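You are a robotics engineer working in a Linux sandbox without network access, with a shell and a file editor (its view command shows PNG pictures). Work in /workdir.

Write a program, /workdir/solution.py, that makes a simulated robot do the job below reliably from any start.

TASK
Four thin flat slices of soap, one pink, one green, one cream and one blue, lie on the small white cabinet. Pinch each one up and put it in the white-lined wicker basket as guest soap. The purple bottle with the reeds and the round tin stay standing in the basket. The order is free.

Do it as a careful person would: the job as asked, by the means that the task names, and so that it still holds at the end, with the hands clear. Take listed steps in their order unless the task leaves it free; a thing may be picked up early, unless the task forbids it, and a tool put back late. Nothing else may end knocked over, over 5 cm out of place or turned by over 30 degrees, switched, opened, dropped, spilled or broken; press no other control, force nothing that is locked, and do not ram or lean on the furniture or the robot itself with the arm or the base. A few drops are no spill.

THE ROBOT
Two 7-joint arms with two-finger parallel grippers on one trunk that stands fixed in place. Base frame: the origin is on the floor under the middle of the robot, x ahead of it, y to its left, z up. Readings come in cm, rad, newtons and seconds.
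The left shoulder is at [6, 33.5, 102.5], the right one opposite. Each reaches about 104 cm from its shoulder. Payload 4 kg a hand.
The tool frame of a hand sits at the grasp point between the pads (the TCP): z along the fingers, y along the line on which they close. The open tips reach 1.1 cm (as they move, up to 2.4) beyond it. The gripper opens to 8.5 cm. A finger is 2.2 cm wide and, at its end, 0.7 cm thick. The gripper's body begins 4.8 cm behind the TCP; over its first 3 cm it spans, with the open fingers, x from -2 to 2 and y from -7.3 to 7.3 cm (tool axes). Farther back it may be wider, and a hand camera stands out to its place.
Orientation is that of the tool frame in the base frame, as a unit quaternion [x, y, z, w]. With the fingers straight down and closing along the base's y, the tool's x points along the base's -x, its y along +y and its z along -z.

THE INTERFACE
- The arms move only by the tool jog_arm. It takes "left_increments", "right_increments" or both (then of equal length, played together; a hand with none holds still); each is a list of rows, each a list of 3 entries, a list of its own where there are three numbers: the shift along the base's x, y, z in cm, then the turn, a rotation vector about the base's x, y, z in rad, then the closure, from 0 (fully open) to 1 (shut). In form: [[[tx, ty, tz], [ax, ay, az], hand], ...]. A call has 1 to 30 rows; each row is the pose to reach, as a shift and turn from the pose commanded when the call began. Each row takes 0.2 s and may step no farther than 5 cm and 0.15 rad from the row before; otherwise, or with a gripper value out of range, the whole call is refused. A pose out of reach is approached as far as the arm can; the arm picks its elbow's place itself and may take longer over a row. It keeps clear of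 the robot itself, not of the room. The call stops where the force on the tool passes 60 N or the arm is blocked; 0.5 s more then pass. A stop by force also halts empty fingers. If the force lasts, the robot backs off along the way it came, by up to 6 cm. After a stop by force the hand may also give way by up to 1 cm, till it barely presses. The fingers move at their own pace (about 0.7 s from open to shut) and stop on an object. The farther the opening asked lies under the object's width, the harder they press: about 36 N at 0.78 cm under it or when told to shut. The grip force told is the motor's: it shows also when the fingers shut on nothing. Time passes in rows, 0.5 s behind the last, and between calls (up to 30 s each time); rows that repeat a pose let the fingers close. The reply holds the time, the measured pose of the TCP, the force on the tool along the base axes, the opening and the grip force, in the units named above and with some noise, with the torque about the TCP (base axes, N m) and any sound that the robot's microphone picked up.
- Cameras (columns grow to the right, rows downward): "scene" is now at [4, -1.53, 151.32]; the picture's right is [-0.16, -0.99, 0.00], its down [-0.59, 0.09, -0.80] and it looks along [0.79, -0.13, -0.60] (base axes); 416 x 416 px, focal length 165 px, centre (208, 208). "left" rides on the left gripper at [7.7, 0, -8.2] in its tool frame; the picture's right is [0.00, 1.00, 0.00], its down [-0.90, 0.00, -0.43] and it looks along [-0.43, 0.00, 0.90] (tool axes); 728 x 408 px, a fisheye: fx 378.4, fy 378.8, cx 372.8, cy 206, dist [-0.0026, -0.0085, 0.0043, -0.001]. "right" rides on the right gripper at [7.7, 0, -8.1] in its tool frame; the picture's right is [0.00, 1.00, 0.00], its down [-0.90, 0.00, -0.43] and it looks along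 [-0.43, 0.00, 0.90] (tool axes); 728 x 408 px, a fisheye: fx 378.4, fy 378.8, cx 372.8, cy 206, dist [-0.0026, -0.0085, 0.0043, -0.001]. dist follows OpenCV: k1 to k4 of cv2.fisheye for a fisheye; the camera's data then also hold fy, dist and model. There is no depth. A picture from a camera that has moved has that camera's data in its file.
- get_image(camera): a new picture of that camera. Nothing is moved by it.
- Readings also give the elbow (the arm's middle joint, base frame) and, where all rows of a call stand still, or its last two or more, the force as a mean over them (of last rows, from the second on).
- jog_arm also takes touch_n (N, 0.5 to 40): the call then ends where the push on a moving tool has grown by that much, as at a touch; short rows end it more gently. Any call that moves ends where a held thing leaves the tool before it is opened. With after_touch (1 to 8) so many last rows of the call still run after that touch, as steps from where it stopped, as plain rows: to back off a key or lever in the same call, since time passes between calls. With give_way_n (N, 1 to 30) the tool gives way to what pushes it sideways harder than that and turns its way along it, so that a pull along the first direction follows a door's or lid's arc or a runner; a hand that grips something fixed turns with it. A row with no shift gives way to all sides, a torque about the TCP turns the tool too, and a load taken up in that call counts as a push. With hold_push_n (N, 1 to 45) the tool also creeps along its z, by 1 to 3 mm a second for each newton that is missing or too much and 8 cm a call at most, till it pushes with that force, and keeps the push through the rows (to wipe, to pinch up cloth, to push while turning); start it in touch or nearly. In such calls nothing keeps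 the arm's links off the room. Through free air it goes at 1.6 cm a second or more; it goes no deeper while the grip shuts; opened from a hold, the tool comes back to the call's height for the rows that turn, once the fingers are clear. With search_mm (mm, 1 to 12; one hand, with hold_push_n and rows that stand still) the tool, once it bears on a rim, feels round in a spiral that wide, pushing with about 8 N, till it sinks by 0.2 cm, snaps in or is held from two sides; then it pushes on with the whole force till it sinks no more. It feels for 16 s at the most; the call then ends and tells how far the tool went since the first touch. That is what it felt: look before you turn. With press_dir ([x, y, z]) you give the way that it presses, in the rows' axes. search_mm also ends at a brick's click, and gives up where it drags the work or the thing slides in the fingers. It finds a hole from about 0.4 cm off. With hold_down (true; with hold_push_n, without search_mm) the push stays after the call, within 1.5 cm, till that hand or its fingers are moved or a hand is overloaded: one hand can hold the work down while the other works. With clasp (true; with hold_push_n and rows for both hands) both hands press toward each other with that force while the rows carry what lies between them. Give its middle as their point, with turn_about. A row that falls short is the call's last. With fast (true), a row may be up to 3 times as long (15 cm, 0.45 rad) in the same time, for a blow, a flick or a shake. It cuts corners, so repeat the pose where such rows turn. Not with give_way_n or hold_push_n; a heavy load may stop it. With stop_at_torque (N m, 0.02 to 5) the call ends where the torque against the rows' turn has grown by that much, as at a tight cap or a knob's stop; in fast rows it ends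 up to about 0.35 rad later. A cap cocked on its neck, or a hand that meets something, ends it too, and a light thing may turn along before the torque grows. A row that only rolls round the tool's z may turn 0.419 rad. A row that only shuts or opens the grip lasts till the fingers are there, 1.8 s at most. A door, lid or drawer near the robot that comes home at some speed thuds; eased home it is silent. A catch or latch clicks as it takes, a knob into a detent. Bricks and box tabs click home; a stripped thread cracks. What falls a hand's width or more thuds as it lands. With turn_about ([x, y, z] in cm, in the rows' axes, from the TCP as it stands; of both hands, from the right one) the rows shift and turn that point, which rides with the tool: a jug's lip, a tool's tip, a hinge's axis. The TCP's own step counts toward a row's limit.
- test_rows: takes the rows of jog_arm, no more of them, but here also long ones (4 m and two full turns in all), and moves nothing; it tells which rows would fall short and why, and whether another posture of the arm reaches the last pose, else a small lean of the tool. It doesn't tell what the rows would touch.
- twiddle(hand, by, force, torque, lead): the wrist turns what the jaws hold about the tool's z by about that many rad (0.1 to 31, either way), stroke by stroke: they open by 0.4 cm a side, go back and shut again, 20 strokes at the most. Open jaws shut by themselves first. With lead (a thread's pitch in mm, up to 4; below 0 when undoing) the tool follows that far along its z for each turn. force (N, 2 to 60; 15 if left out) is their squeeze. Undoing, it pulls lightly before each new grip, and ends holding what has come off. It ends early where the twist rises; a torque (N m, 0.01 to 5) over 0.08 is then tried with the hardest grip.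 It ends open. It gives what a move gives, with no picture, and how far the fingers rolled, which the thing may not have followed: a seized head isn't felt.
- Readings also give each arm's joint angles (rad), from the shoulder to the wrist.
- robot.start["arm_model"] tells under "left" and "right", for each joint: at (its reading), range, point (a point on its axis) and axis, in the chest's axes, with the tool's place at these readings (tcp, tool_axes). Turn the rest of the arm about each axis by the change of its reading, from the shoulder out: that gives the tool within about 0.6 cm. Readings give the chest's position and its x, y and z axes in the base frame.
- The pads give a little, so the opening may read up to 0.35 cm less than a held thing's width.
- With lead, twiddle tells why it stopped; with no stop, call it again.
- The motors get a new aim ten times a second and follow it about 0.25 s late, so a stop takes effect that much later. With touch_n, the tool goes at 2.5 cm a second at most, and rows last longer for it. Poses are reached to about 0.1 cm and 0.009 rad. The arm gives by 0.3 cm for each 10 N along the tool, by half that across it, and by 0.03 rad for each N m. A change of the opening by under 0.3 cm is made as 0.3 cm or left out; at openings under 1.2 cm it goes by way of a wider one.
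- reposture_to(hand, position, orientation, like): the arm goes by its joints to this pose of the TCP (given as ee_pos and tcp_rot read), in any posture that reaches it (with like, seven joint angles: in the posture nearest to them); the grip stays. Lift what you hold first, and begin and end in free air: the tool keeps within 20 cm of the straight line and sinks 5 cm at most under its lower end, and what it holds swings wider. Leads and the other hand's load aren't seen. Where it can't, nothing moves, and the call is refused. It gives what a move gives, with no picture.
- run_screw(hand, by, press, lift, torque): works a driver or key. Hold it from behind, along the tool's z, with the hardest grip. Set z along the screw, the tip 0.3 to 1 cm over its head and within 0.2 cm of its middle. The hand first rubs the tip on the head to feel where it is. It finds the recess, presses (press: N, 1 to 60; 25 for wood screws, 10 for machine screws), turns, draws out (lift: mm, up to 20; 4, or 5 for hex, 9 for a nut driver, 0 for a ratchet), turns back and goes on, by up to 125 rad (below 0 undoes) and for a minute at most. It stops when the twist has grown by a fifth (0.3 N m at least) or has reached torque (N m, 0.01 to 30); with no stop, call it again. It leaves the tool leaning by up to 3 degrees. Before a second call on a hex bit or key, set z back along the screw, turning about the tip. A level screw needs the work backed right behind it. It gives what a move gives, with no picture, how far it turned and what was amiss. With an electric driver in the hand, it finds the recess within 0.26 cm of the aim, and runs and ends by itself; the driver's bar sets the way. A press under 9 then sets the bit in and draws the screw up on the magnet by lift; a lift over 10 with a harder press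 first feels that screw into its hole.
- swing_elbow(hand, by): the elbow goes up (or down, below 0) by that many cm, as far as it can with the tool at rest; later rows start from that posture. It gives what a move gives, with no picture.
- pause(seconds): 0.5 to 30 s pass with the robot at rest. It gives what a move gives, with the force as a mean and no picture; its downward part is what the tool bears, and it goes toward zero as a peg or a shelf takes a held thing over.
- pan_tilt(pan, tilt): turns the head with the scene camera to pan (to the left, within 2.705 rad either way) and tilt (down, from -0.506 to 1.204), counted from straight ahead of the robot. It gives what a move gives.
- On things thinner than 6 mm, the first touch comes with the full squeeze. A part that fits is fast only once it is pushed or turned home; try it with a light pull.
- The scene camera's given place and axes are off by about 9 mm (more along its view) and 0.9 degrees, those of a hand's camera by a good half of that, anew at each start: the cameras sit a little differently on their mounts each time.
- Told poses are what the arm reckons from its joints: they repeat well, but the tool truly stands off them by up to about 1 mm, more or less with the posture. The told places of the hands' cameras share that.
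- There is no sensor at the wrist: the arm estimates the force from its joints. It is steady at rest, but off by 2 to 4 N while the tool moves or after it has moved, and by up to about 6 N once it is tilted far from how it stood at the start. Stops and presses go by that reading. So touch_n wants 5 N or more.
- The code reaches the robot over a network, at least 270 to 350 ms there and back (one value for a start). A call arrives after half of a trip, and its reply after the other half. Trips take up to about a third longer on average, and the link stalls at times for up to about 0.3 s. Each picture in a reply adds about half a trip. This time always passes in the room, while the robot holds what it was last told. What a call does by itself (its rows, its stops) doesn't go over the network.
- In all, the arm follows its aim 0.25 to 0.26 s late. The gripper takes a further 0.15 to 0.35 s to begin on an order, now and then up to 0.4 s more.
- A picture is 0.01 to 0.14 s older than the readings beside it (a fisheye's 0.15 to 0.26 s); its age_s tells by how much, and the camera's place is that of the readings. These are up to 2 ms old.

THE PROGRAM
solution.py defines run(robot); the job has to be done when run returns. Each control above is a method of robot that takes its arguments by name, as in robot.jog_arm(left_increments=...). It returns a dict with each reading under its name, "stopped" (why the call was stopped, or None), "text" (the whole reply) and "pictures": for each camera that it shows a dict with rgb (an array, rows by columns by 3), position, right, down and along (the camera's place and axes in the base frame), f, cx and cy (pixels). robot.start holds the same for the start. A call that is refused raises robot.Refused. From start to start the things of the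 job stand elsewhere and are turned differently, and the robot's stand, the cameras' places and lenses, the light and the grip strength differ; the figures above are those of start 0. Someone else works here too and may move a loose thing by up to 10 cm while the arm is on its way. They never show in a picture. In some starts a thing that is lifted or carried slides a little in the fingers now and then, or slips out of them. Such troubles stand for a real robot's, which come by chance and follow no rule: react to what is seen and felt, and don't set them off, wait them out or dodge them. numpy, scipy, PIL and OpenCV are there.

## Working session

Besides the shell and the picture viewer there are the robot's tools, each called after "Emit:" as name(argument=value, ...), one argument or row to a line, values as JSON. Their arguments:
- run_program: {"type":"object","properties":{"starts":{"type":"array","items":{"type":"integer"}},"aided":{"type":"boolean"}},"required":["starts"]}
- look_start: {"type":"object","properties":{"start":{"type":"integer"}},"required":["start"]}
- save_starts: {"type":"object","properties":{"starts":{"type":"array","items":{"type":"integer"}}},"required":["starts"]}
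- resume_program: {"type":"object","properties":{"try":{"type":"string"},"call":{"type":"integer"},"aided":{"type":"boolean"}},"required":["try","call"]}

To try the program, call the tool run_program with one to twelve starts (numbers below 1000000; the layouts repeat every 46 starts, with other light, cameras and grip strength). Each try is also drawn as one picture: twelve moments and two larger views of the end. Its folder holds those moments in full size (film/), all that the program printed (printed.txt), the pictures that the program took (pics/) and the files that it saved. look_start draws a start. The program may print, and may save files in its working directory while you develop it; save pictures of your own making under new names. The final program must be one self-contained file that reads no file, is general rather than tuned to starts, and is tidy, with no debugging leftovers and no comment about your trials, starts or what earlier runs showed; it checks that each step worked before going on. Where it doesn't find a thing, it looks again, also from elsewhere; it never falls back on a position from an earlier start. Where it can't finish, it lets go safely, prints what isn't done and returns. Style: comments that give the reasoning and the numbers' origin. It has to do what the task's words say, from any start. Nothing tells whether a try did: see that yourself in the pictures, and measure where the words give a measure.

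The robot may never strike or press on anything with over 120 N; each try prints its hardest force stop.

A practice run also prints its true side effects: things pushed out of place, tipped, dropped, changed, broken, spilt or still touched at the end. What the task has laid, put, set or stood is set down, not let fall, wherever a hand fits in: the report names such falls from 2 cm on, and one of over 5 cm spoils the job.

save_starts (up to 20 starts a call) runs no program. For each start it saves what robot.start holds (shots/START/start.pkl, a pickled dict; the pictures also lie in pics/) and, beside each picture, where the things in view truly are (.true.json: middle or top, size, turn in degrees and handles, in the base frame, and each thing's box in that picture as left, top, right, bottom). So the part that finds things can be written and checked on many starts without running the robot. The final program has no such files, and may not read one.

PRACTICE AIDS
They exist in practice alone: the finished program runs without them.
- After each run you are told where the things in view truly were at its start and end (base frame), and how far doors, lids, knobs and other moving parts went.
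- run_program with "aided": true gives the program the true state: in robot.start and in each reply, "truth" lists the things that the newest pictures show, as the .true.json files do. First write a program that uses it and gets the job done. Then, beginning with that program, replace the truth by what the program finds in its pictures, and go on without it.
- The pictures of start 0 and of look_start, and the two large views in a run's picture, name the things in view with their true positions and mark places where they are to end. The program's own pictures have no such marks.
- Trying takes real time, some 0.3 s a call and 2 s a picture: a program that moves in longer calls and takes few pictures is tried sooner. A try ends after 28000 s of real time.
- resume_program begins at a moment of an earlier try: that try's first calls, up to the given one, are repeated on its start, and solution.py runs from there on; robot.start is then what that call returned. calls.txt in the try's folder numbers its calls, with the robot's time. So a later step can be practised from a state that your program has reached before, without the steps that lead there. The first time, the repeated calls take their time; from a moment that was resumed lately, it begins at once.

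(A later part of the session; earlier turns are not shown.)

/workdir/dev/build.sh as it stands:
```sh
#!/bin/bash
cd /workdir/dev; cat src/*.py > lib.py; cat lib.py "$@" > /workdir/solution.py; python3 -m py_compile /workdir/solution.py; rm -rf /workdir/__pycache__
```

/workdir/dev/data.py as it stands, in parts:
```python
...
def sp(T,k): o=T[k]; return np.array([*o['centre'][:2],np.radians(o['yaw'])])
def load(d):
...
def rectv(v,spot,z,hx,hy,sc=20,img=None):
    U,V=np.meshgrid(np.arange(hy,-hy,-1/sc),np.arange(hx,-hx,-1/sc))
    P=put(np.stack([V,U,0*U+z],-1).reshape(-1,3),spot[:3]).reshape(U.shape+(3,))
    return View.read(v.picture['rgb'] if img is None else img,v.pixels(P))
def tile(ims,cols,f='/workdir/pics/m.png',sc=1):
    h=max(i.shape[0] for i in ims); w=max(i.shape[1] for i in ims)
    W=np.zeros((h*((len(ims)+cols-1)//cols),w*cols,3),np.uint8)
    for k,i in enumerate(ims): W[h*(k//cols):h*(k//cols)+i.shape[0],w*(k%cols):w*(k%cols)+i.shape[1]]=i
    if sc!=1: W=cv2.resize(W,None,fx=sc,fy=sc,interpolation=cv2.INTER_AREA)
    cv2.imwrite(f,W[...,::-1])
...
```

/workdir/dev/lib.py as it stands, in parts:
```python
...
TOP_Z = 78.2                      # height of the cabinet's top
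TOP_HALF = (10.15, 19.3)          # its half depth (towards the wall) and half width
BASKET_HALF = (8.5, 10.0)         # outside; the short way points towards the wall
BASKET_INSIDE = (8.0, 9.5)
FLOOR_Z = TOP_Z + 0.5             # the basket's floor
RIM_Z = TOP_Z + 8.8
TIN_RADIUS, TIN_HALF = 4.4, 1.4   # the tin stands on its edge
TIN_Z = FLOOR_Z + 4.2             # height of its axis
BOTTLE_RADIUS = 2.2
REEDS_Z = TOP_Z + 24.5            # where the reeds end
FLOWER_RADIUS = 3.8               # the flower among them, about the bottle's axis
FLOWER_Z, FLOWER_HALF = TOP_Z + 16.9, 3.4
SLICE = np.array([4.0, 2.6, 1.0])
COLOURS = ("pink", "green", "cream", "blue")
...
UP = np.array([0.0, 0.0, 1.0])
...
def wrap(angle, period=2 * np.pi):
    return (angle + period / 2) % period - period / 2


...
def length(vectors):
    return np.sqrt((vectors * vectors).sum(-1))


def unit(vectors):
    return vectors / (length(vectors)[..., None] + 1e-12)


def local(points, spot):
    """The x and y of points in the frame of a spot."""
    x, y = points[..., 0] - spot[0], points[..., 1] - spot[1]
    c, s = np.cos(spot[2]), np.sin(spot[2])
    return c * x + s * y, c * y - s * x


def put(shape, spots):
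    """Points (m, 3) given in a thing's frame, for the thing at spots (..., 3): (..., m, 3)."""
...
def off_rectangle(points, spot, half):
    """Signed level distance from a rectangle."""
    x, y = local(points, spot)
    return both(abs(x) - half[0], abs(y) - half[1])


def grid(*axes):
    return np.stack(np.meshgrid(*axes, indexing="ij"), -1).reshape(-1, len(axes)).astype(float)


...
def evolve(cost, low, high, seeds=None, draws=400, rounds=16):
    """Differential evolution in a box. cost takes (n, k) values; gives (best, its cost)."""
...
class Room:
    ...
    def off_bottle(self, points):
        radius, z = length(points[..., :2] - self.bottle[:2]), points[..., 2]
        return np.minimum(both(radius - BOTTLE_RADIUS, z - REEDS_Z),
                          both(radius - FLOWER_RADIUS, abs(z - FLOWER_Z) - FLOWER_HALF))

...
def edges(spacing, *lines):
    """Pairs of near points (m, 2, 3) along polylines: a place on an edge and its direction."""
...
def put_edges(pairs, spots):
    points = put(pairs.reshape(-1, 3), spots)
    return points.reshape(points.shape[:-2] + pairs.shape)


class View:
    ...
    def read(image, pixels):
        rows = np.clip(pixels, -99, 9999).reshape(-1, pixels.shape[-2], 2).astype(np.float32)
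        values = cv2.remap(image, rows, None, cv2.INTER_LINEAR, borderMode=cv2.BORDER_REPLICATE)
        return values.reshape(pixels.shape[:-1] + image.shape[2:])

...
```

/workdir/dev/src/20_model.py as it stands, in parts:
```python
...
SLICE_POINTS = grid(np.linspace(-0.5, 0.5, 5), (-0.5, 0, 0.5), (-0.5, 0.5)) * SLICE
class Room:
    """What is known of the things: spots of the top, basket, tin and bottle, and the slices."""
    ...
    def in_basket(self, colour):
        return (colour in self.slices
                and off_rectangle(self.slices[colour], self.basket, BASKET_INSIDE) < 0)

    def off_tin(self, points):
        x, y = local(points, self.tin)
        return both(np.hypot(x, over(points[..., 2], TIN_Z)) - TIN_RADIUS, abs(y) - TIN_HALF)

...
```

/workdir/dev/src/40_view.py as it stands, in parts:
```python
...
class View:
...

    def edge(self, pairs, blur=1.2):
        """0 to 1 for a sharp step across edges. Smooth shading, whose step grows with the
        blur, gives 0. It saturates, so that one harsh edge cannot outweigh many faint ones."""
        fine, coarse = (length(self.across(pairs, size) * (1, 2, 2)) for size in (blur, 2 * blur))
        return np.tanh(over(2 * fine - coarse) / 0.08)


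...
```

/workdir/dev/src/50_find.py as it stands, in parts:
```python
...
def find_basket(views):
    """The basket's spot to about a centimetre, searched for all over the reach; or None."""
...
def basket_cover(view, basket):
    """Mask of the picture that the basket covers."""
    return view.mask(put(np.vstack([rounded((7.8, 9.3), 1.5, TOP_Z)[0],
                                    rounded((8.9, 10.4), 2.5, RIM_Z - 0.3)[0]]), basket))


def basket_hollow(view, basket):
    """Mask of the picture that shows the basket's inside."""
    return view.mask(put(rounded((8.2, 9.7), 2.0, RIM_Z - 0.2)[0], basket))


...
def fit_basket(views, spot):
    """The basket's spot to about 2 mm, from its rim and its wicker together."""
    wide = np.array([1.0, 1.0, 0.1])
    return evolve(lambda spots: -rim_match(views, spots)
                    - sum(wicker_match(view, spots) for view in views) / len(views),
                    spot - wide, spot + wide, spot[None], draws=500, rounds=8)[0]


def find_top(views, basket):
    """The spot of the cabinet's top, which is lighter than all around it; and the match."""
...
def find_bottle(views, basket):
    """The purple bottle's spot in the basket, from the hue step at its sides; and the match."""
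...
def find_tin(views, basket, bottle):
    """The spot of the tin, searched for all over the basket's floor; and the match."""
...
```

```bash
cd /workdir/dev && cat > t.py <<'E'
from data import *
ims=[]
for d in ('009_start5','010_start0','010_start2','010_start31'):
    S=pickle.load(open(f'/workdir/runs/{d}/shots.pkl','rb'))
    ims+=[s['pic']['rgb'][:,150:600] for s in S if s['tag'].startswith('hover')][-5:]
tile(ims,5,sc=.72)
E
python3 t.py
```

```text
(no output)
```

View /workdir/pics/m.png

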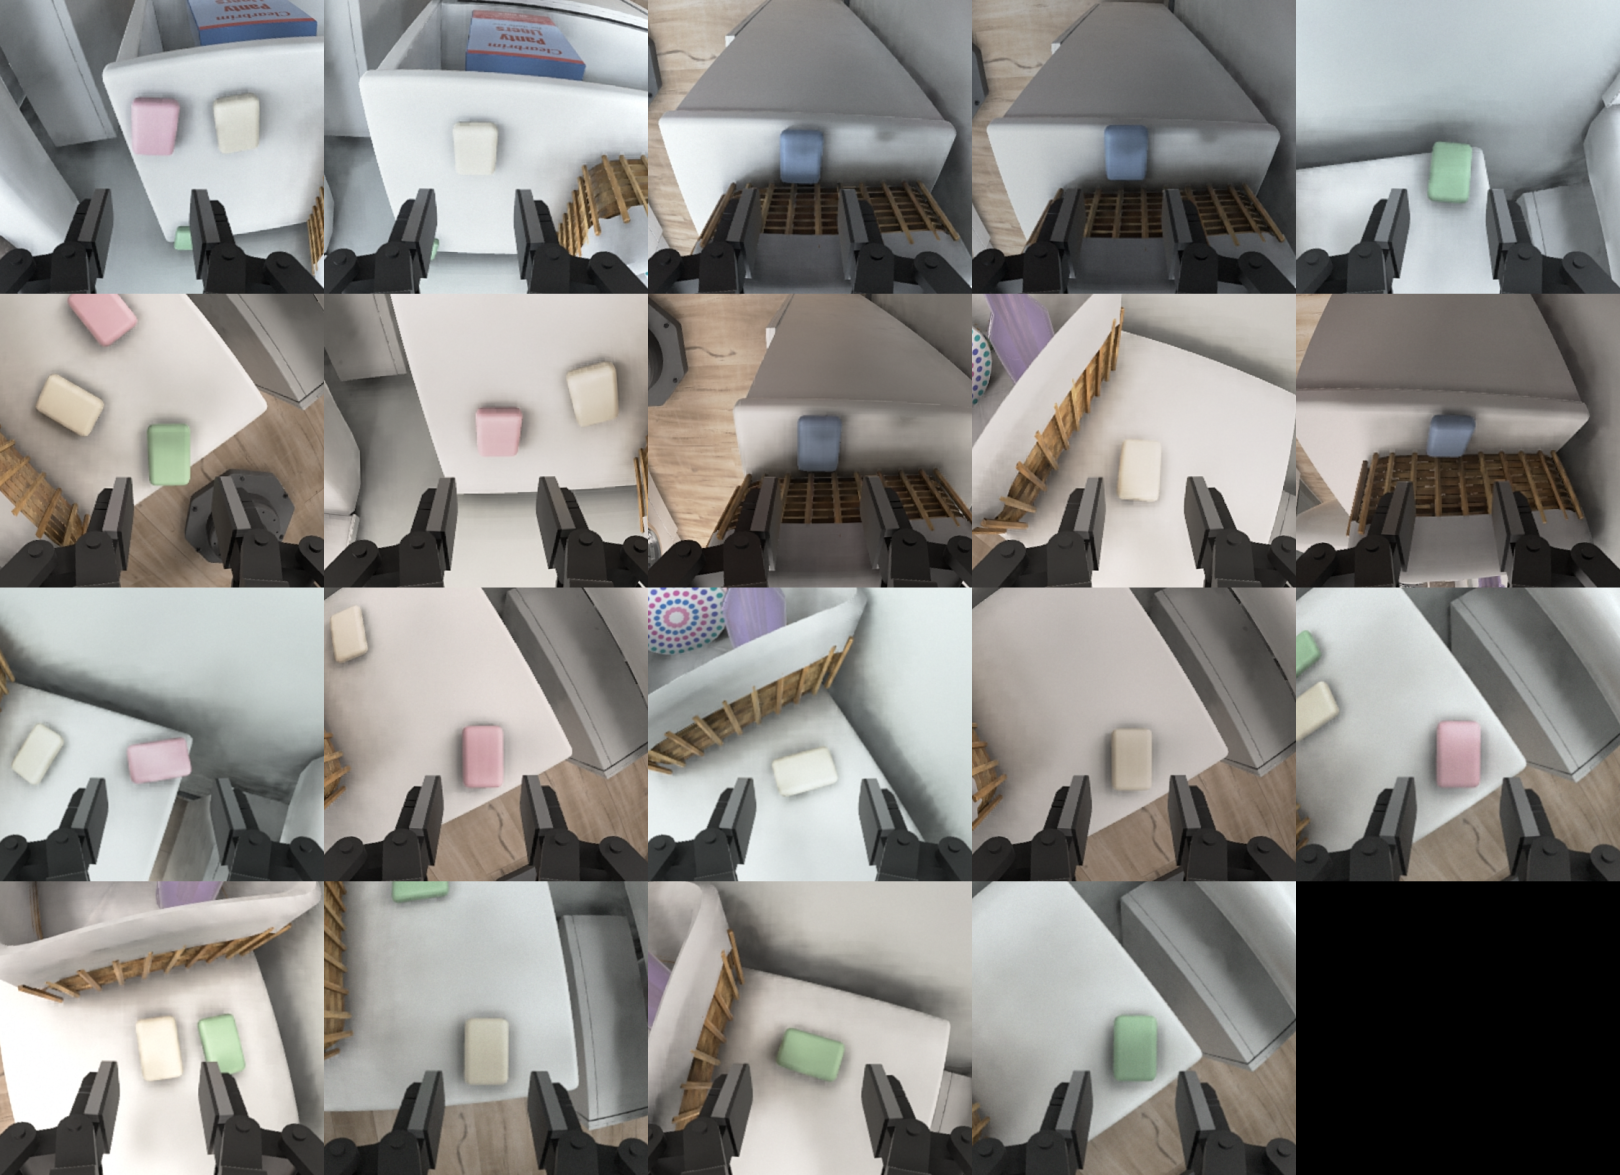

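```bash
cd /workdir/dev && cat > t.py <<'E'
from data import *
ims=[]
for tag in ('over','after','check'):
  for d in ('009_start5','010_start0','010_start2','010_start31'):
    S=pickle.load(open(f'/workdir/runs/{d}/shots.pkl','rb'))
    ims+=[s['pic']['rgb'][:,80:660] for s in S if s['tag'].startswith(tag)][-1:]
tile(ims,4,sc=.72)
E
python3 t.py
```

```text
(no output)
```

View /workdir/pics/m.png

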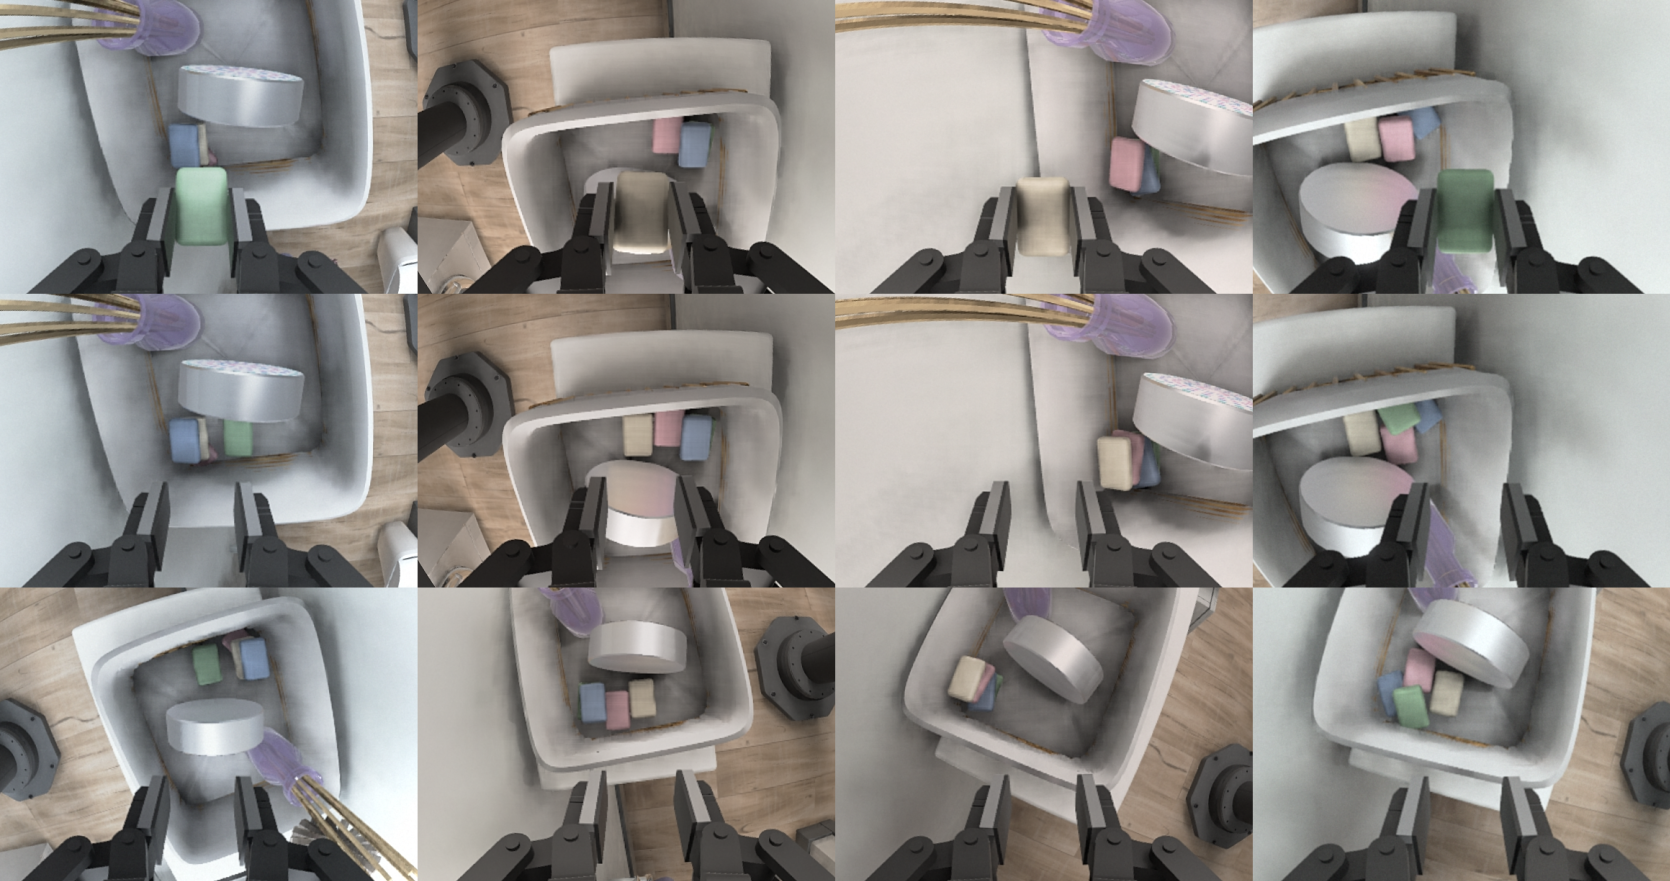

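```bash
cd /workdir/dev && cat >> src/50_find.py <<'E'
class Ground:
    """A view, with where it shows the top or the basket's floor, and their hue in it."""

    def __init__(self, view, room):
        self.view = view
        turn = np.linspace(0, 2 * np.pi, 24)
        ring = np.c_[np.cos(turn), np.sin(turn), 0 * turn]
        tin = [TIN_RADIUS * ring[:, [0, 2, 1]] + (0, y, TIN_Z) for y in (-TIN_HALF, TIN_HALF)]
        bottle = [BOTTLE_RADIUS * ring + z * UP for z in (FLOOR_Z, RIM_Z + 2)]
        free = (view.uncovered * (1 - view.mask(put(np.vstack(tin), room.tin)))
                * (1 - view.mask(put(np.vstack(bottle), room.bottle))))
        self.top = free * (1 - basket_cover(view, room.basket))
        self.floor = free * basket_hollow(view, room.basket)
        share = grid(np.linspace(-0.95, 0.95, 20), np.linspace(-0.95, 0.95, 38), (1,))
        samples = [np.zeros((1, 3))]
        for mask, points in ((self.top, put(share * (*TOP_HALF, TOP_Z), room.top)),
                             (self.floor, put(share[::3] * (*BASKET_INSIDE, FLOOR_Z), room.basket))):
            pixels = view.pixels(points)
            samples.append(view.colour(pixels)[view.read(mask, pixels) > 0.5])
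        self.white = np.median(np.vstack(samples), 0)

    def shows(self, pixels, inside):
        return np.where(inside[:, None], self.view.read(self.floor, pixels),
                        self.view.read(self.top, pixels))

    def hues(self, pixels):
        """0 to 1 for each of COLOURS. Even in glare, pink is 0.07 redder than the white, green
        0.12 less red, and blue 0.07 less red and 0.09 less yellow; cream may be all but white."""
        _, red, yellow = np.moveaxis(self.view.colour(pixels, 2.4) - self.white, -1, 0)
        tints = np.stack([red - 0.6 * abs(yellow), np.minimum(yellow, 0) - red,
                          np.minimum(-0.7 * yellow, -1.5 * red)], -1)
        cream = np.minimum.reduce([0.075 - tints.max(-1), yellow + 0.07, 0.35 - yellow])
        return np.clip((np.concatenate([tints, cream[..., None]], -1) - 0.02) / 0.04, 0, 1)


def slice_match(grounds, room, spots, tolerance):
    """How well pictures show a slice of each colour at spots (n, 4): (n, 4) values, 0 to 1.
    That is the share of its outline that is an edge, times the share of its face in that hue."""
    core = SLICE / 2 - 0.3   # the edges are rounded by 0.3 cm
    line = edges(0.8, np.array([(1, 1, 0), (1, -1, 0), (-1, -1, 0), (-1, 1, 0), (1, 1, 0)]) * core)
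    line = put_edges(line, spots[:, :3]) + (spots[:, 3] + SLICE[2] / 2)[:, None, None, None] * UP
    face = put(grid((-1.3, 0, 1.3), (-0.7, 0.7), (SLICE[2],)), spots[:, :3]) + spots[:, 3, None, None] * UP
    inside = off_rectangle(spots, room.basket, BASKET_INSIDE) < 0
    edge, edge_seen, hue, hue_seen = 0.0, 3.0, 0.0, 0.5
    for ground in grounds:
        view = ground.view
        grazed = unit(np.cross(view.eye - line[:, :, 0], line[:, :, 1] - line[:, :, 0]))
        bulge = 0.3 * grazed + np.sign(grazed[..., 2:]) * core[2] * UP
        pairs, pixels = view.pixels(line + bulge[:, :, None]), view.pixels(face)
        blur = tolerance * view.picture["f"] / length(view.eye - face.mean((0, 1)))
        visible = ground.shows(pairs[:, :, 0], inside)
        edge = edge + (visible * view.edge(pairs, 0.6 * max(2, round(blur / 0.6)))).sum(1)
        edge_seen = edge_seen + visible.sum(1)
        visible = ground.shows(pixels, inside)[..., None]
        hue, hue_seen = hue + (visible * ground.hues(pixels)).sum(1), hue_seen + visible.sum(1)
    return (edge / edge_seen)[:, None] * hue / hue_seen


def find_slices(views, room, colours, near=None):
    """The best spot and its match for each colour: all over the top and in the basket, or
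    within 2 cm of a place."""
    grounds = [Ground(view, room) for view in views]
    half, middle = (TOP_HALF, room.top) if near is None else ((2, 2), near[:3])
    spots = put(grid(*(np.arange(-size, size + 0.1, 0.5) for size in half),
                     np.arange(10) * np.pi / 10), middle)

    def match(spots, tolerance):
        return slice_match(grounds, room, room.settle(spots, but=colours), tolerance)

    rough = np.vstack([match(part, 0.2) for part in np.array_split(spots, len(spots) // 800)])
    found, wide = {}, np.array([0.5, 0.5, 0.3])
    for colour in colours:
        column, fits = COLOURS.index(colour), []
        for _ in range(4):
            seed = spots[rough[:, column].argmax()]
            rough[(length(spots[:, :2] - seed[:2]) < 1) & (abs(wrap(spots[:, 2] - seed[2], np.pi)) < 0.5), column] = -1
            fits.append(evolve(lambda spots: -match(spots, 0.08)[:, column], seed - wide,
                               seed + wide, seed[None], draws=150, rounds=4))
        spot, cost = min(fits, key=lambda fit: fit[1])
        found[colour] = room.settle(spot[None], but=colours)[0], -cost
    return found


E
python3 - <<'E'
s=open('/workdir/dev/src/20_model.py').read()
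s=s.replace('''    def off_tin(self''','''    def ground(self, points, margin, but=()):
        """Height of the top, of the basket's floor or of the slices in it, under points."""
        height = np.where(off_rectangle(points, self.basket, BASKET_HALF) < 0, FLOOR_Z, TOP_Z)
        for colour, spot in self.slices.items():
            if colour not in but and self.in_basket(colour):
                on = off_rectangle(points, spot, SLICE / 2) < margin
                height = np.where(on, np.maximum(height, spot[3] + SLICE[2]), height)
        return height

    def settle(self, spots, but=()):
        """Spots (n, 3) of a slice, with the height of what it would lie on added."""
        return np.c_[spots, self.ground(put(0.6 * SLICE_POINTS[::2], spots), 0.0, but).max(1)]

    def off_tin(self''')
open('/workdir/dev/src/20_model.py','w').write(s)
E
./build.sh; cat >> data.py <<'E'
def room_of(S,d=None):
    V=[s['v'] for s in S if s['tag'] in('far','survey')]; r=Room()
    f=f'/workdir/runs/{d}/room.pkl'
    if d and os.path.exists(f): r.__dict__.update(pickle.load(open(f,'rb'))); return r,V
    r.basket=fit_basket(V,find_basket(V)[0]); r.top=find_top(V,r.basket)[0]; r.bottle=find_bottle(V,r.basket)[0]; r.tin=find_tin(V,r.basket,r.bottle)[0]
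    if d: pickle.dump(r.__dict__,open(f,'wb'))
    return r,V
def err(spot,T,c): e=spot[:3]-sp(T,c); return '%.2f/%.2f'%(length(e[:2]),abs(wrap(e[2],np.pi)))
E
cat > t.py <<'E'
from data import *
import time
for d in [f'008_start{n}' for n in (0,2,5,9,10,25,28,31)]+['009_start5','010_start0','010_start2','010_start31']:
    S=load(d); r,V=room_of(S,d); T=[s for s in S if s['tag']=='survey'][-1]['truth']
    t=time.time(); F=find_slices(V,r,COLOURS); print(d,'%.1fs'%(time.time()-t),*['%s %.2f %s |'%(c,F[c][1],err(F[c][0],T,c)) for c in COLOURS])
    for s in S:
        if s['tag'].startswith('hover'):
            c=s['tag'].split()[1]; sp_,m=find_slices([s['v']],r,[c],sp(s['truth'],c))[c]; print('   h',c,'%.2f'%m,err(sp_,s['truth'],c),end='')
        if s['tag'].startswith('check'):
            c=s['tag'].split()[1]; sp_,m=find_slices([s['v']],r,[c])[c]; r.slices[c]=sp_; print('   C',c,'%.2f'%m,err(sp_,s['truth'],c),'z %.1f'%(sp_[3]+.5-s['truth'][c]['centre'][2]))
E
python3 t.py
```

```text
008_start0 2.7s pink 0.48 0.18/0.06 | green 0.69 0.19/0.00 | cream 0.87 27.20/1.20 | blue 0.66 14.63/0.02 |
008_start2 2.4s pink 0.59 0.18/0.01 | green 0.68 0.15/0.01 | cream 0.91 26.89/1.34 | blue 0.68 26.94/1.37 |
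008_start5 2.3s pink 0.41 0.23/0.08 | green 0.62 0.08/0.01 | cream 0.91 30.33/1.54 | blue 0.65 11.06/1.56 |
008_start9 2.6s pink 0.51 0.09/0.00 | green 0.58 0.15/0.00 | cream 0.87 29.56/0.63 | blue 0.70 29.78/0.57 |
008_start10 2.5s pink 0.83 0.15/0.02 | green 0.80 0.09/0.05 | cream 0.90 27.51/1.31 | blue 0.68 27.48/1.30 |
008_start25 2.3s pink 0.47 0.27/0.03 | green 0.50 0.28/0.04 | cream 0.73 30.12/0.40 | blue 0.63 21.89/1.47 |
008_start28 2.4s pink 0.39 0.06/0.05 | green 0.68 0.09/0.01 | cream 0.89 34.32/0.77 | blue 0.65 11.08/0.77 |
008_start31 2.4s pink 0.40 0.25/0.04 | green 0.64 0.11/0.07 | cream 0.90 26.91/0.10 | blue 0.62 26.90/0.09 |
009_start5 2.5s pink 0.48 0.19/0.01 | green 0.64 0.06/0.06 | cream 0.92 30.32/1.52 | blue 0.60 10.71/0.90 |
   h pink 0.71 0.27/0.05   h pink 0.70 1.70/0.05   C pink 0.77 0.04/0.01 z 0.0
   h cream 0.00 2.92/0.33   C cream 0.66 9.85/0.12 z -1.5
   h blue 0.36 3.09/0.22   h blue 0.37 2.89/0.35   C blue 0.54 3.62/1.51 z -2.0
   h green 0.77 0.07/0.01   C green 0.76 0.21/0.04 z 0.0
010_start0 2.6s pink 0.49 0.23/0.01 | green 0.71 0.18/0.06 | cream 0.91 27.18/1.23 | blue 0.63 26.89/1.17 |
   h green 0.77 0.15/0.03   h pink 0.73 0.30/0.00   C pink 0.77 0.07/0.05 z 0.0
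   h blue 0.31 2.52/0.36   C blue 0.62 12.58/1.47 z -1.5
   h cream 0.00 2.99/0.62   C cream 0.77 4.99/0.03 z 0.0
010_start2 2.6s pink 0.64 0.13/0.06 | green 0.73 0.18/0.01 | cream 0.74 26.93/1.37 | blue 0.72 26.90/1.32 |
   h green 0.77 0.02/0.01   C green 0.74 0.17/0.01 z 0.0
   h blue 0.46 2.65/0.01   C blue 0.56 11.04/1.23 z -1.5
   h pink 0.77 0.11/0.01   h pink 0.76 0.05/0.01   C pink 0.78 0.33/0.02 z -1.0
   h cream 0.00 2.85/0.05   h cream 0.00 2.77/0.25   C cream 0.36 1.92/0.06 z -1.0
010_start31 2.5s pink 0.44 0.05/0.02 | green 0.67 0.17/0.03 | cream 0.87 26.94/0.06 | blue 0.64 11.20/1.05 |
   h blue 0.35 2.82/0.33   C blue 0.57 10.07/1.26 z -0.5
   h pink 0.76 0.28/0.01   h pink 0.77 0.18/0.02   C pink 0.77 0.36/0.00 z -1.0
   h cream 0.00 2.56/1.38   h cream 0.00 2.81/0.15   C cream 0.51 4.72/0.53 z 1.0
   h green 0.77 0.13/0.01   h green 0.77 0.22/0.01   C green 0.62 0.35/0.10 z 0.9
```

```bash
cd /workdir/dev && python3 - <<'E'
s=open('src/50_find.py').read()
a=s.index("        tints = np.stack("); b=s.index("def slice_match")
s=s[:a]+'''        pink, green = red - 0.6 * abs(yellow), np.minimum(yellow, 0) - red
        blue = np.minimum(-0.7 * yellow, -1.5 * red)
        cream = np.minimum(0.065 - np.max([pink, green, blue, -yellow], 0), 0.35 - yellow)
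        return np.clip((np.stack([pink, green, cream, blue], -1) - 0.015) / 0.035, 0, 1)


'''+s[b:]
open('src/50_find.py','w').write(s)
E
./build.sh; python3 t.py
```

```text
008_start0 2.7s pink 0.50 0.18/0.05 | green 0.71 0.18/0.01 | cream 0.66 23.43/1.24 | blue 0.87 0.16/0.02 |
008_start2 2.5s pink 0.63 0.19/0.01 | green 0.70 0.15/0.01 | cream 0.68 0.02/0.03 | blue 0.91 0.15/0.01 |
008_start5 2.6s pink 0.45 0.23/0.07 | green 0.65 0.08/0.00 | cream 0.65 30.84/0.07 | blue 0.91 0.31/0.02 |
008_start9 2.6s pink 0.58 0.08/0.01 | green 0.63 0.15/0.01 | cream 0.70 0.27/0.06 | blue 0.87 0.27/0.00 |
008_start10 2.5s pink 0.86 0.13/0.02 | green 0.83 0.07/0.03 | cream 0.68 0.02/0.02 | blue 0.90 0.05/0.01 |
008_start25 2.6s pink 0.50 0.27/0.03 | green 0.51 0.29/0.05 | cream 0.63 19.37/0.72 | blue 0.75 0.24/0.01 |
008_start28 2.6s pink 0.43 0.05/0.06 | green 0.70 0.09/0.00 | cream 0.65 32.27/1.51 | blue 0.89 0.28/0.03 |
008_start31 2.6s pink 0.44 0.10/0.00 | green 0.66 0.12/0.02 | cream 0.62 0.27/0.01 | blue 0.90 0.26/0.01 |
009_start5 2.5s pink 0.54 0.10/0.06 | green 0.66 0.09/0.03 | cream 0.60 30.44/0.64 | blue 0.92 0.28/0.00 |
   h pink 0.71 0.26/0.05   h pink 0.70 1.70/0.05   C pink 0.77 0.04/0.01 z 0.0
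   h cream 0.61 0.27/0.00   C cream 0.75 0.05/0.02 z 0.0
   h blue 0.76 0.11/0.03   h blue 0.78 0.06/0.01   C blue 0.77 0.09/0.01 z 0.0
   h green 0.77 0.07/0.01   C green 0.76 0.21/0.04 z 0.0
010_start0 2.4s pink 0.51 0.22/0.01 | green 0.73 0.18/0.06 | cream 0.63 0.22/0.02 | blue 0.91 0.15/0.01 |
   h green 0.77 0.15/0.03   h pink 0.73 0.29/0.00   C pink 0.77 0.06/0.04 z 0.0
   h blue 0.78 0.14/0.00   C blue 0.77 0.11/0.04 z -1.0
   h cream 0.66 0.24/0.02   C cream 0.77 0.08/0.03 z 0.0
010_start2 2.6s pink 0.66 0.13/0.07 | green 0.75 0.18/0.00 | cream 0.72 0.05/0.03 | blue 0.74 0.13/0.02 |
   h green 0.77 0.02/0.01   C green 0.74 0.17/0.01 z 0.0
   h blue 0.77 0.14/0.01   C blue 0.77 0.16/0.02 z 0.0
   h pink 0.77 0.11/0.01   h pink 0.76 0.05/0.01   C pink 0.78 0.15/0.04 z 0.0
   h cream 0.70 0.09/0.00   h cream 0.73 0.11/0.02   C cream 0.75 0.09/0.01 z 0.0
010_start31 2.5s pink 0.49 0.06/0.02 | green 0.70 0.18/0.02 | cream 0.64 24.81/0.96 | blue 0.87 0.28/0.01 |
   h blue 0.76 0.13/0.01   C blue 0.76 0.21/0.00 z 0.0
   h pink 0.76 0.28/0.01   h pink 0.77 0.18/0.02   C pink 0.78 0.14/0.00 z 0.0
   h cream 0.73 0.04/0.01   h cream 0.76 0.13/0.00   C cream 0.77 0.26/0.05 z 0.0
   h green 0.77 0.13/0.01   h green 0.77 0.22/0.01   C green 0.62 0.36/0.09 z 0.9
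```

```bash
cd /workdir/dev && cat > t2.py <<'E'
from data import *
ims=[]
for d in [f'008_start{n}' for n in (0,5,25,28)]:
    S=load(d); r,V=room_of(S,d); T=[s for s in S if s['tag']=='survey'][-1]['truth']
    F=find_slices(V,r,['cream'])['cream']; print(local(F[0],r.basket),F,slice_match([Ground(v,r) for v in V],r,r.settle(sp(T,'cream')[None]),.08))
    for spot in (F[0],np.r_[sp(T,'cream'),TOP_Z]):
      for v in V:
        g=Ground(v,r); im=v.picture['rgb'].copy(); m=(g.floor if spot[3]>TOP_Z else g.top)<.5; im[m]=im[m]*(1,.7,.7)
        ims.append(rectv(v,spot[:3],spot[3]+.7,3.5,3.5,18,im))
tile(ims,14)
E
python3 t2.py
```

```text
(np.float64(11.14426418312489), np.float64(5.497471645476651)) (array([82.35, 10.71,  1.59, 78.2 ]), 0.6633625774147415) [[0.  0.  0.5 0. ]]
(np.float64(8.767157320966428), np.float64(8.566408106334453)) (array([89.1 , 18.46,  3.12, 78.7 ]), 0.6521318965207088) [[0.  0.  0.4 0. ]]
(np.float64(5.738834586568236), np.float64(-7.336051485395989)) (array([66.92, 63.31,  1.22, 78.7 ]), 0.6347766551846359) [[0.   0.   0.36 0.  ]]
(np.float64(10.438719808205988), np.float64(7.408541861073724)) (array([93.77, 12.23,  0.77, 78.2 ]), 0.6539729554564468) [[0.   0.   0.45 0.  ]]
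```

View /workdir/pics/m.png

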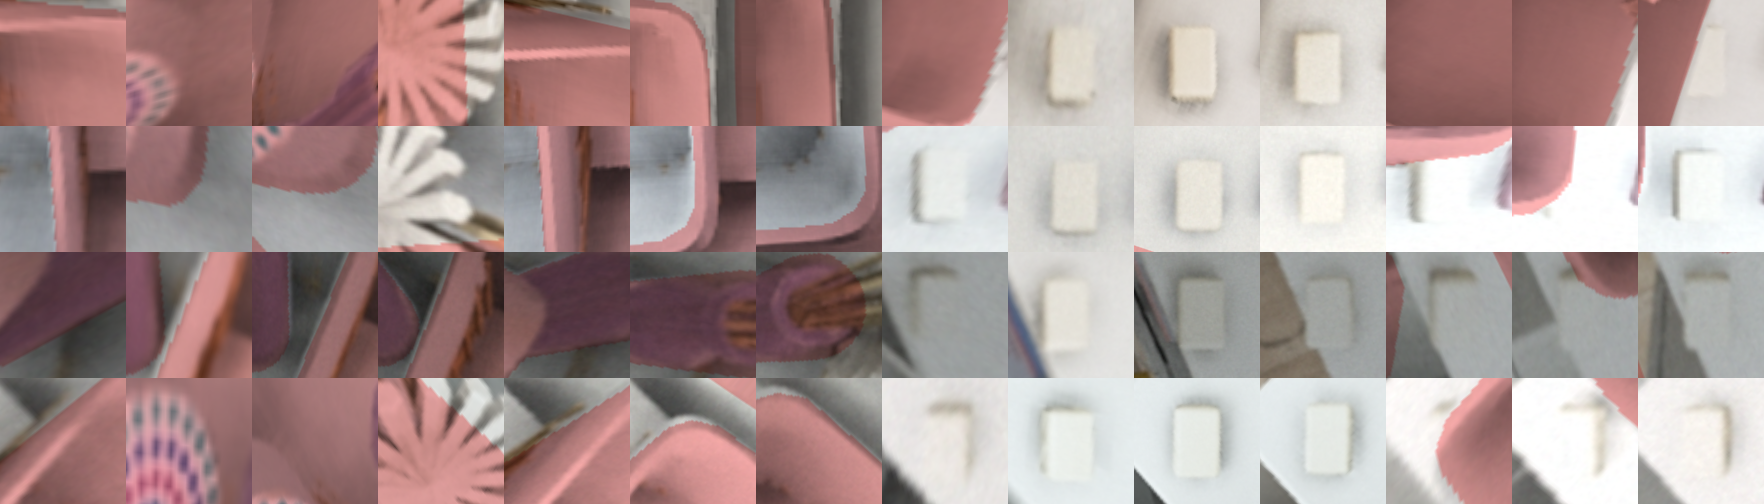

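```bash
cd /workdir/dev && python3 - <<'E'
s=open('src/50_find.py').read()
a=s.index("        bottle = [BOTTLE_RADIUS"); b=s.index("        self.top = free")
s=s[:a]+'''        bottle = [BOTTLE_RADIUS * ring + z * UP for z in (FLOOR_Z, REEDS_Z)]
        flower = [FLOWER_RADIUS * ring + (FLOWER_Z + z) * UP for z in (-FLOWER_HALF, FLOWER_HALF)]
        free = view.uncovered
        for solid, spot in ((tin, room.tin), (bottle, room.bottle), (flower, room.bottle)):
            free = free * (1 - view.mask(put(np.vstack(solid), spot)))
'''+s[b:]
a=s.index("    edge, edge_seen, hue, hue_seen ="); b=s.index("def find_slices")
s=s[:a]+'''    matches = []
    for ground in grounds:
        view = ground.view
        grazed = unit(np.cross(view.eye - line[:, :, 0], line[:, :, 1] - line[:, :, 0]))
        bulge = 0.3 * grazed + np.sign(grazed[..., 2:]) * core[2] * UP
        pairs, pixels = view.pixels(line + bulge[:, :, None]), view.pixels(face)
        blur = tolerance * view.picture["f"] / length(view.eye - face.mean((0, 1)))
        visible = ground.shows(pairs[:, :, 0], inside)
        edge = view.edge(pairs, 0.6 * max(2, round(blur / 0.6)), 0.05)
        outline = (visible * edge).sum(1) / (visible.sum(1) + 3)
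        # Soap is plain: a pattern, which has edges everywhere, is no slice.
        grain = abs(view.colour(pixels, 1.2) - view.colour(pixels, 2.4))[..., 0]
        visible = ground.shows(pixels, inside)
        weight = visible * np.clip(2 - grain / 0.02, 0, 1) / (visible.sum(1, keepdims=True) + 0.5)
        matches.append(outline[:, None] * (weight[..., None] * ground.hues(pixels)).sum(1))
    possible = ((abs(off_rectangle(face, room.basket, BASKET_HALF) + 0.25).min(1) > 0.4)
                & (np.minimum(room.off_tin(face), room.off_bottle(face)).min(1) > -0.5)
                & (off_rectangle(spots, room.top, TOP_HALF) < 0))
    return possible[:, None] * np.sort(matches, 0)[-2:].mean(0)   # glare may spoil the others


'''+s[b:]
open('src/50_find.py','w').write(s)
s=open('src/40_view.py').read()
s=s.replace("def edge(self, pairs, blur=1.2):","def edge(self, pairs, blur=1.2, step=0.08):").replace("coarse) / 0.08)","coarse) / step)")
open('src/40_view.py','w').write(s)
E
./build.sh; cat > t.py <<'E'
from data import *
import time,sys,lib
sm=lib.slice_match
def false(V,r,c,T):
    lib.slice_match=lambda g,r,s,t: sm(g,r,s,t)*(length(s[:,:2]-sp(T,c)[:2])>3.5)[:,None]
    x=find_slices(V,r,[c])[c]; lib.slice_match=sm; return '(%.2f)'%x[1]
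for d in sys.argv[1:]:
    S=load(d); r,V=room_of(S,d); T=[s for s in S if s['tag']=='survey'][-1]['truth']
    t=time.time(); F=find_slices(V,r,COLOURS); print(d,'%.1fs'%(time.time()-t),*['%s %.2f %s |'%(c,F[c][1],err(F[c][0],T,c)) for c in COLOURS],*[false(V,r,c,T) for c in COLOURS])
    for s in S:
        if s['tag'].startswith('hover'):
            c=s['tag'].split()[1]; sp_,m=find_slices([s['v']],r,[c],sp(s['truth'],c))[c]; print('   h',c,'%.2f'%m,err(sp_,s['truth'],c),false([s['v']],r,c,s['truth']),end='')
        if s['tag'].startswith('check'):
            c=s['tag'].split()[1]; sp_,m=find_slices([s['v']],r,[c])[c]; r.slices[c]=sp_; print('   C',c,'%.2f'%m,err(sp_,s['truth'],c),'z %.1f'%(sp_[3]+.5-s['truth'][c]['centre'][2]),false([s['v']],r,c,s['truth']))
E
(python3 t.py 008_start{0,2,5,9,10,25,28,31} > /tmp/a & python3 t.py 009_start5 010_start{0,2,31} > /tmp/b; wait; cat /tmp/a /tmp/b)
```

```text
008_start0 2.7s pink 0.73 0.33/0.05 | green 0.74 0.19/0.01 | cream 0.68 0.33/0.05 | blue 0.77 0.27/0.01 | (0.20) (0.21) (0.51) (0.19)
008_start2 2.4s pink 0.77 0.08/0.00 | green 0.77 0.09/0.00 | cream 0.71 0.03/0.04 | blue 0.78 0.10/0.03 | (0.20) (0.12) (0.52) (0.08)
008_start5 2.5s pink 0.66 0.39/0.07 | green 0.67 0.09/0.02 | cream 0.64 0.45/0.03 | blue 0.76 0.24/0.03 | (0.24) (0.14) (0.48) (0.28)
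008_start9 2.5s pink 0.74 0.12/0.01 | green 0.77 0.08/0.03 | cream 0.66 0.20/0.03 | blue 0.75 0.16/0.04 | (0.10) (0.15) (0.53) (0.21)
008_start10 2.5s pink 0.62 0.52/0.07 | green 0.73 0.11/0.11 | cream 0.71 0.07/0.01 | blue 0.78 0.02/0.03 | (0.22) (0.22) (0.54) (0.10)
008_start25 2.6s pink 0.74 0.26/0.01 | green 0.72 0.18/0.01 | cream 0.61 0.25/0.03 | blue 0.77 0.25/0.02 | (0.18) (0.17) (0.54) (0.07)
008_start28 2.4s pink 0.75 0.16/0.03 | green 0.77 0.23/0.04 | cream 0.62 0.08/0.03 | blue 0.77 0.19/0.02 | (0.12) (0.09) (0.49) (0.16)
008_start31 2.4s pink 0.76 0.40/0.02 | green 0.75 0.42/0.01 | cream 0.63 0.29/0.03 | blue 0.78 0.22/0.01 | (0.22) (0.09) (0.51) (0.07)
009_start5 2.3s pink 0.71 0.17/0.15 | green 0.75 0.16/0.03 | cream 0.71 0.08/0.03 | blue 0.78 0.22/0.05 | (0.23) (0.11) (0.46) (0.13)
   h pink 0.75 0.27/0.07 (0.15)   h pink 0.73 1.71/0.06 (0.27)   C pink 0.78 0.01/0.01 z 0.0 (0.07)
   h cream 0.71 0.26/0.00 (0.47)   C cream 0.77 0.03/0.00 z 0.0 (0.53)
   h blue 0.77 0.14/0.01 (0.02)   h blue 0.78 0.05/0.00 (0.04)   C blue 0.78 0.08/0.01 z 0.0 (0.13)
   h green 0.78 0.09/0.00 (0.07)   C green 0.77 0.13/0.01 z 0.0 (0.08)
010_start0 2.3s pink 0.74 0.25/0.04 | green 0.77 0.22/0.02 | cream 0.72 0.26/0.02 | blue 0.78 0.14/0.01 | (0.19) (0.19) (0.54) (0.05)
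   h green 0.78 0.16/0.04 (0.04)   h pink 0.77 0.29/0.01 (0.10)   C pink 0.78 0.07/0.03 z 0.0 (0.07)
   h blue 0.78 0.16/0.00 (0.06)   C blue 0.78 0.09/0.05 z -1.0 (0.06)
   h cream 0.74 0.25/0.01 (0.44)   C cream 0.78 0.07/0.03 z 0.0 (0.55)
010_start2 2.4s pink 0.77 0.03/0.01 | green 0.76 0.05/0.01 | cream 0.73 0.03/0.02 | blue 0.78 0.09/0.01 | (0.18) (0.18) (0.49) (0.09)
   h green 0.78 0.03/0.00 (0.12)   C green 0.77 0.17/0.00 z 0.0 (0.08)
   h blue 0.72 0.52/0.01 (0.06)   C blue 0.78 0.15/0.02 z 0.0 (0.09)
   h pink 0.78 0.10/0.02 (0.06)   h pink 0.78 0.07/0.01 (0.04)   C pink 0.78 0.16/0.03 z 0.0 (0.15)
   h cream 0.76 0.09/0.01 (0.52)   h cream 0.77 0.09/0.00 (0.57)   C cream 0.77 0.07/0.02 z 0.0 (0.49)
010_start31 2.5s pink 0.77 0.14/0.00 | green 0.77 0.17/0.00 | cream 0.71 0.18/0.03 | blue 0.77 0.16/0.05 | (0.21) (0.09) (0.57) (0.10)
   h blue 0.78 0.14/0.03 (0.02)   C blue 0.78 0.21/0.01 z 0.0 (0.08)
   h pink 0.78 0.28/0.02 (0.13)   h pink 0.78 0.17/0.01 (0.06)   C pink 0.78 0.12/0.01 z 0.0 (0.09)
   h cream 0.77 0.04/0.02 (0.54)   h cream 0.78 0.12/0.02 (0.56)   C cream 0.78 0.24/0.06 z 0.0 (0.58)
   h green 0.78 0.14/0.01 (0.08)   h green 0.78 0.22/0.00 (0.06)   C green 0.66 0.37/0.11 z 0.9 (0.07)
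```

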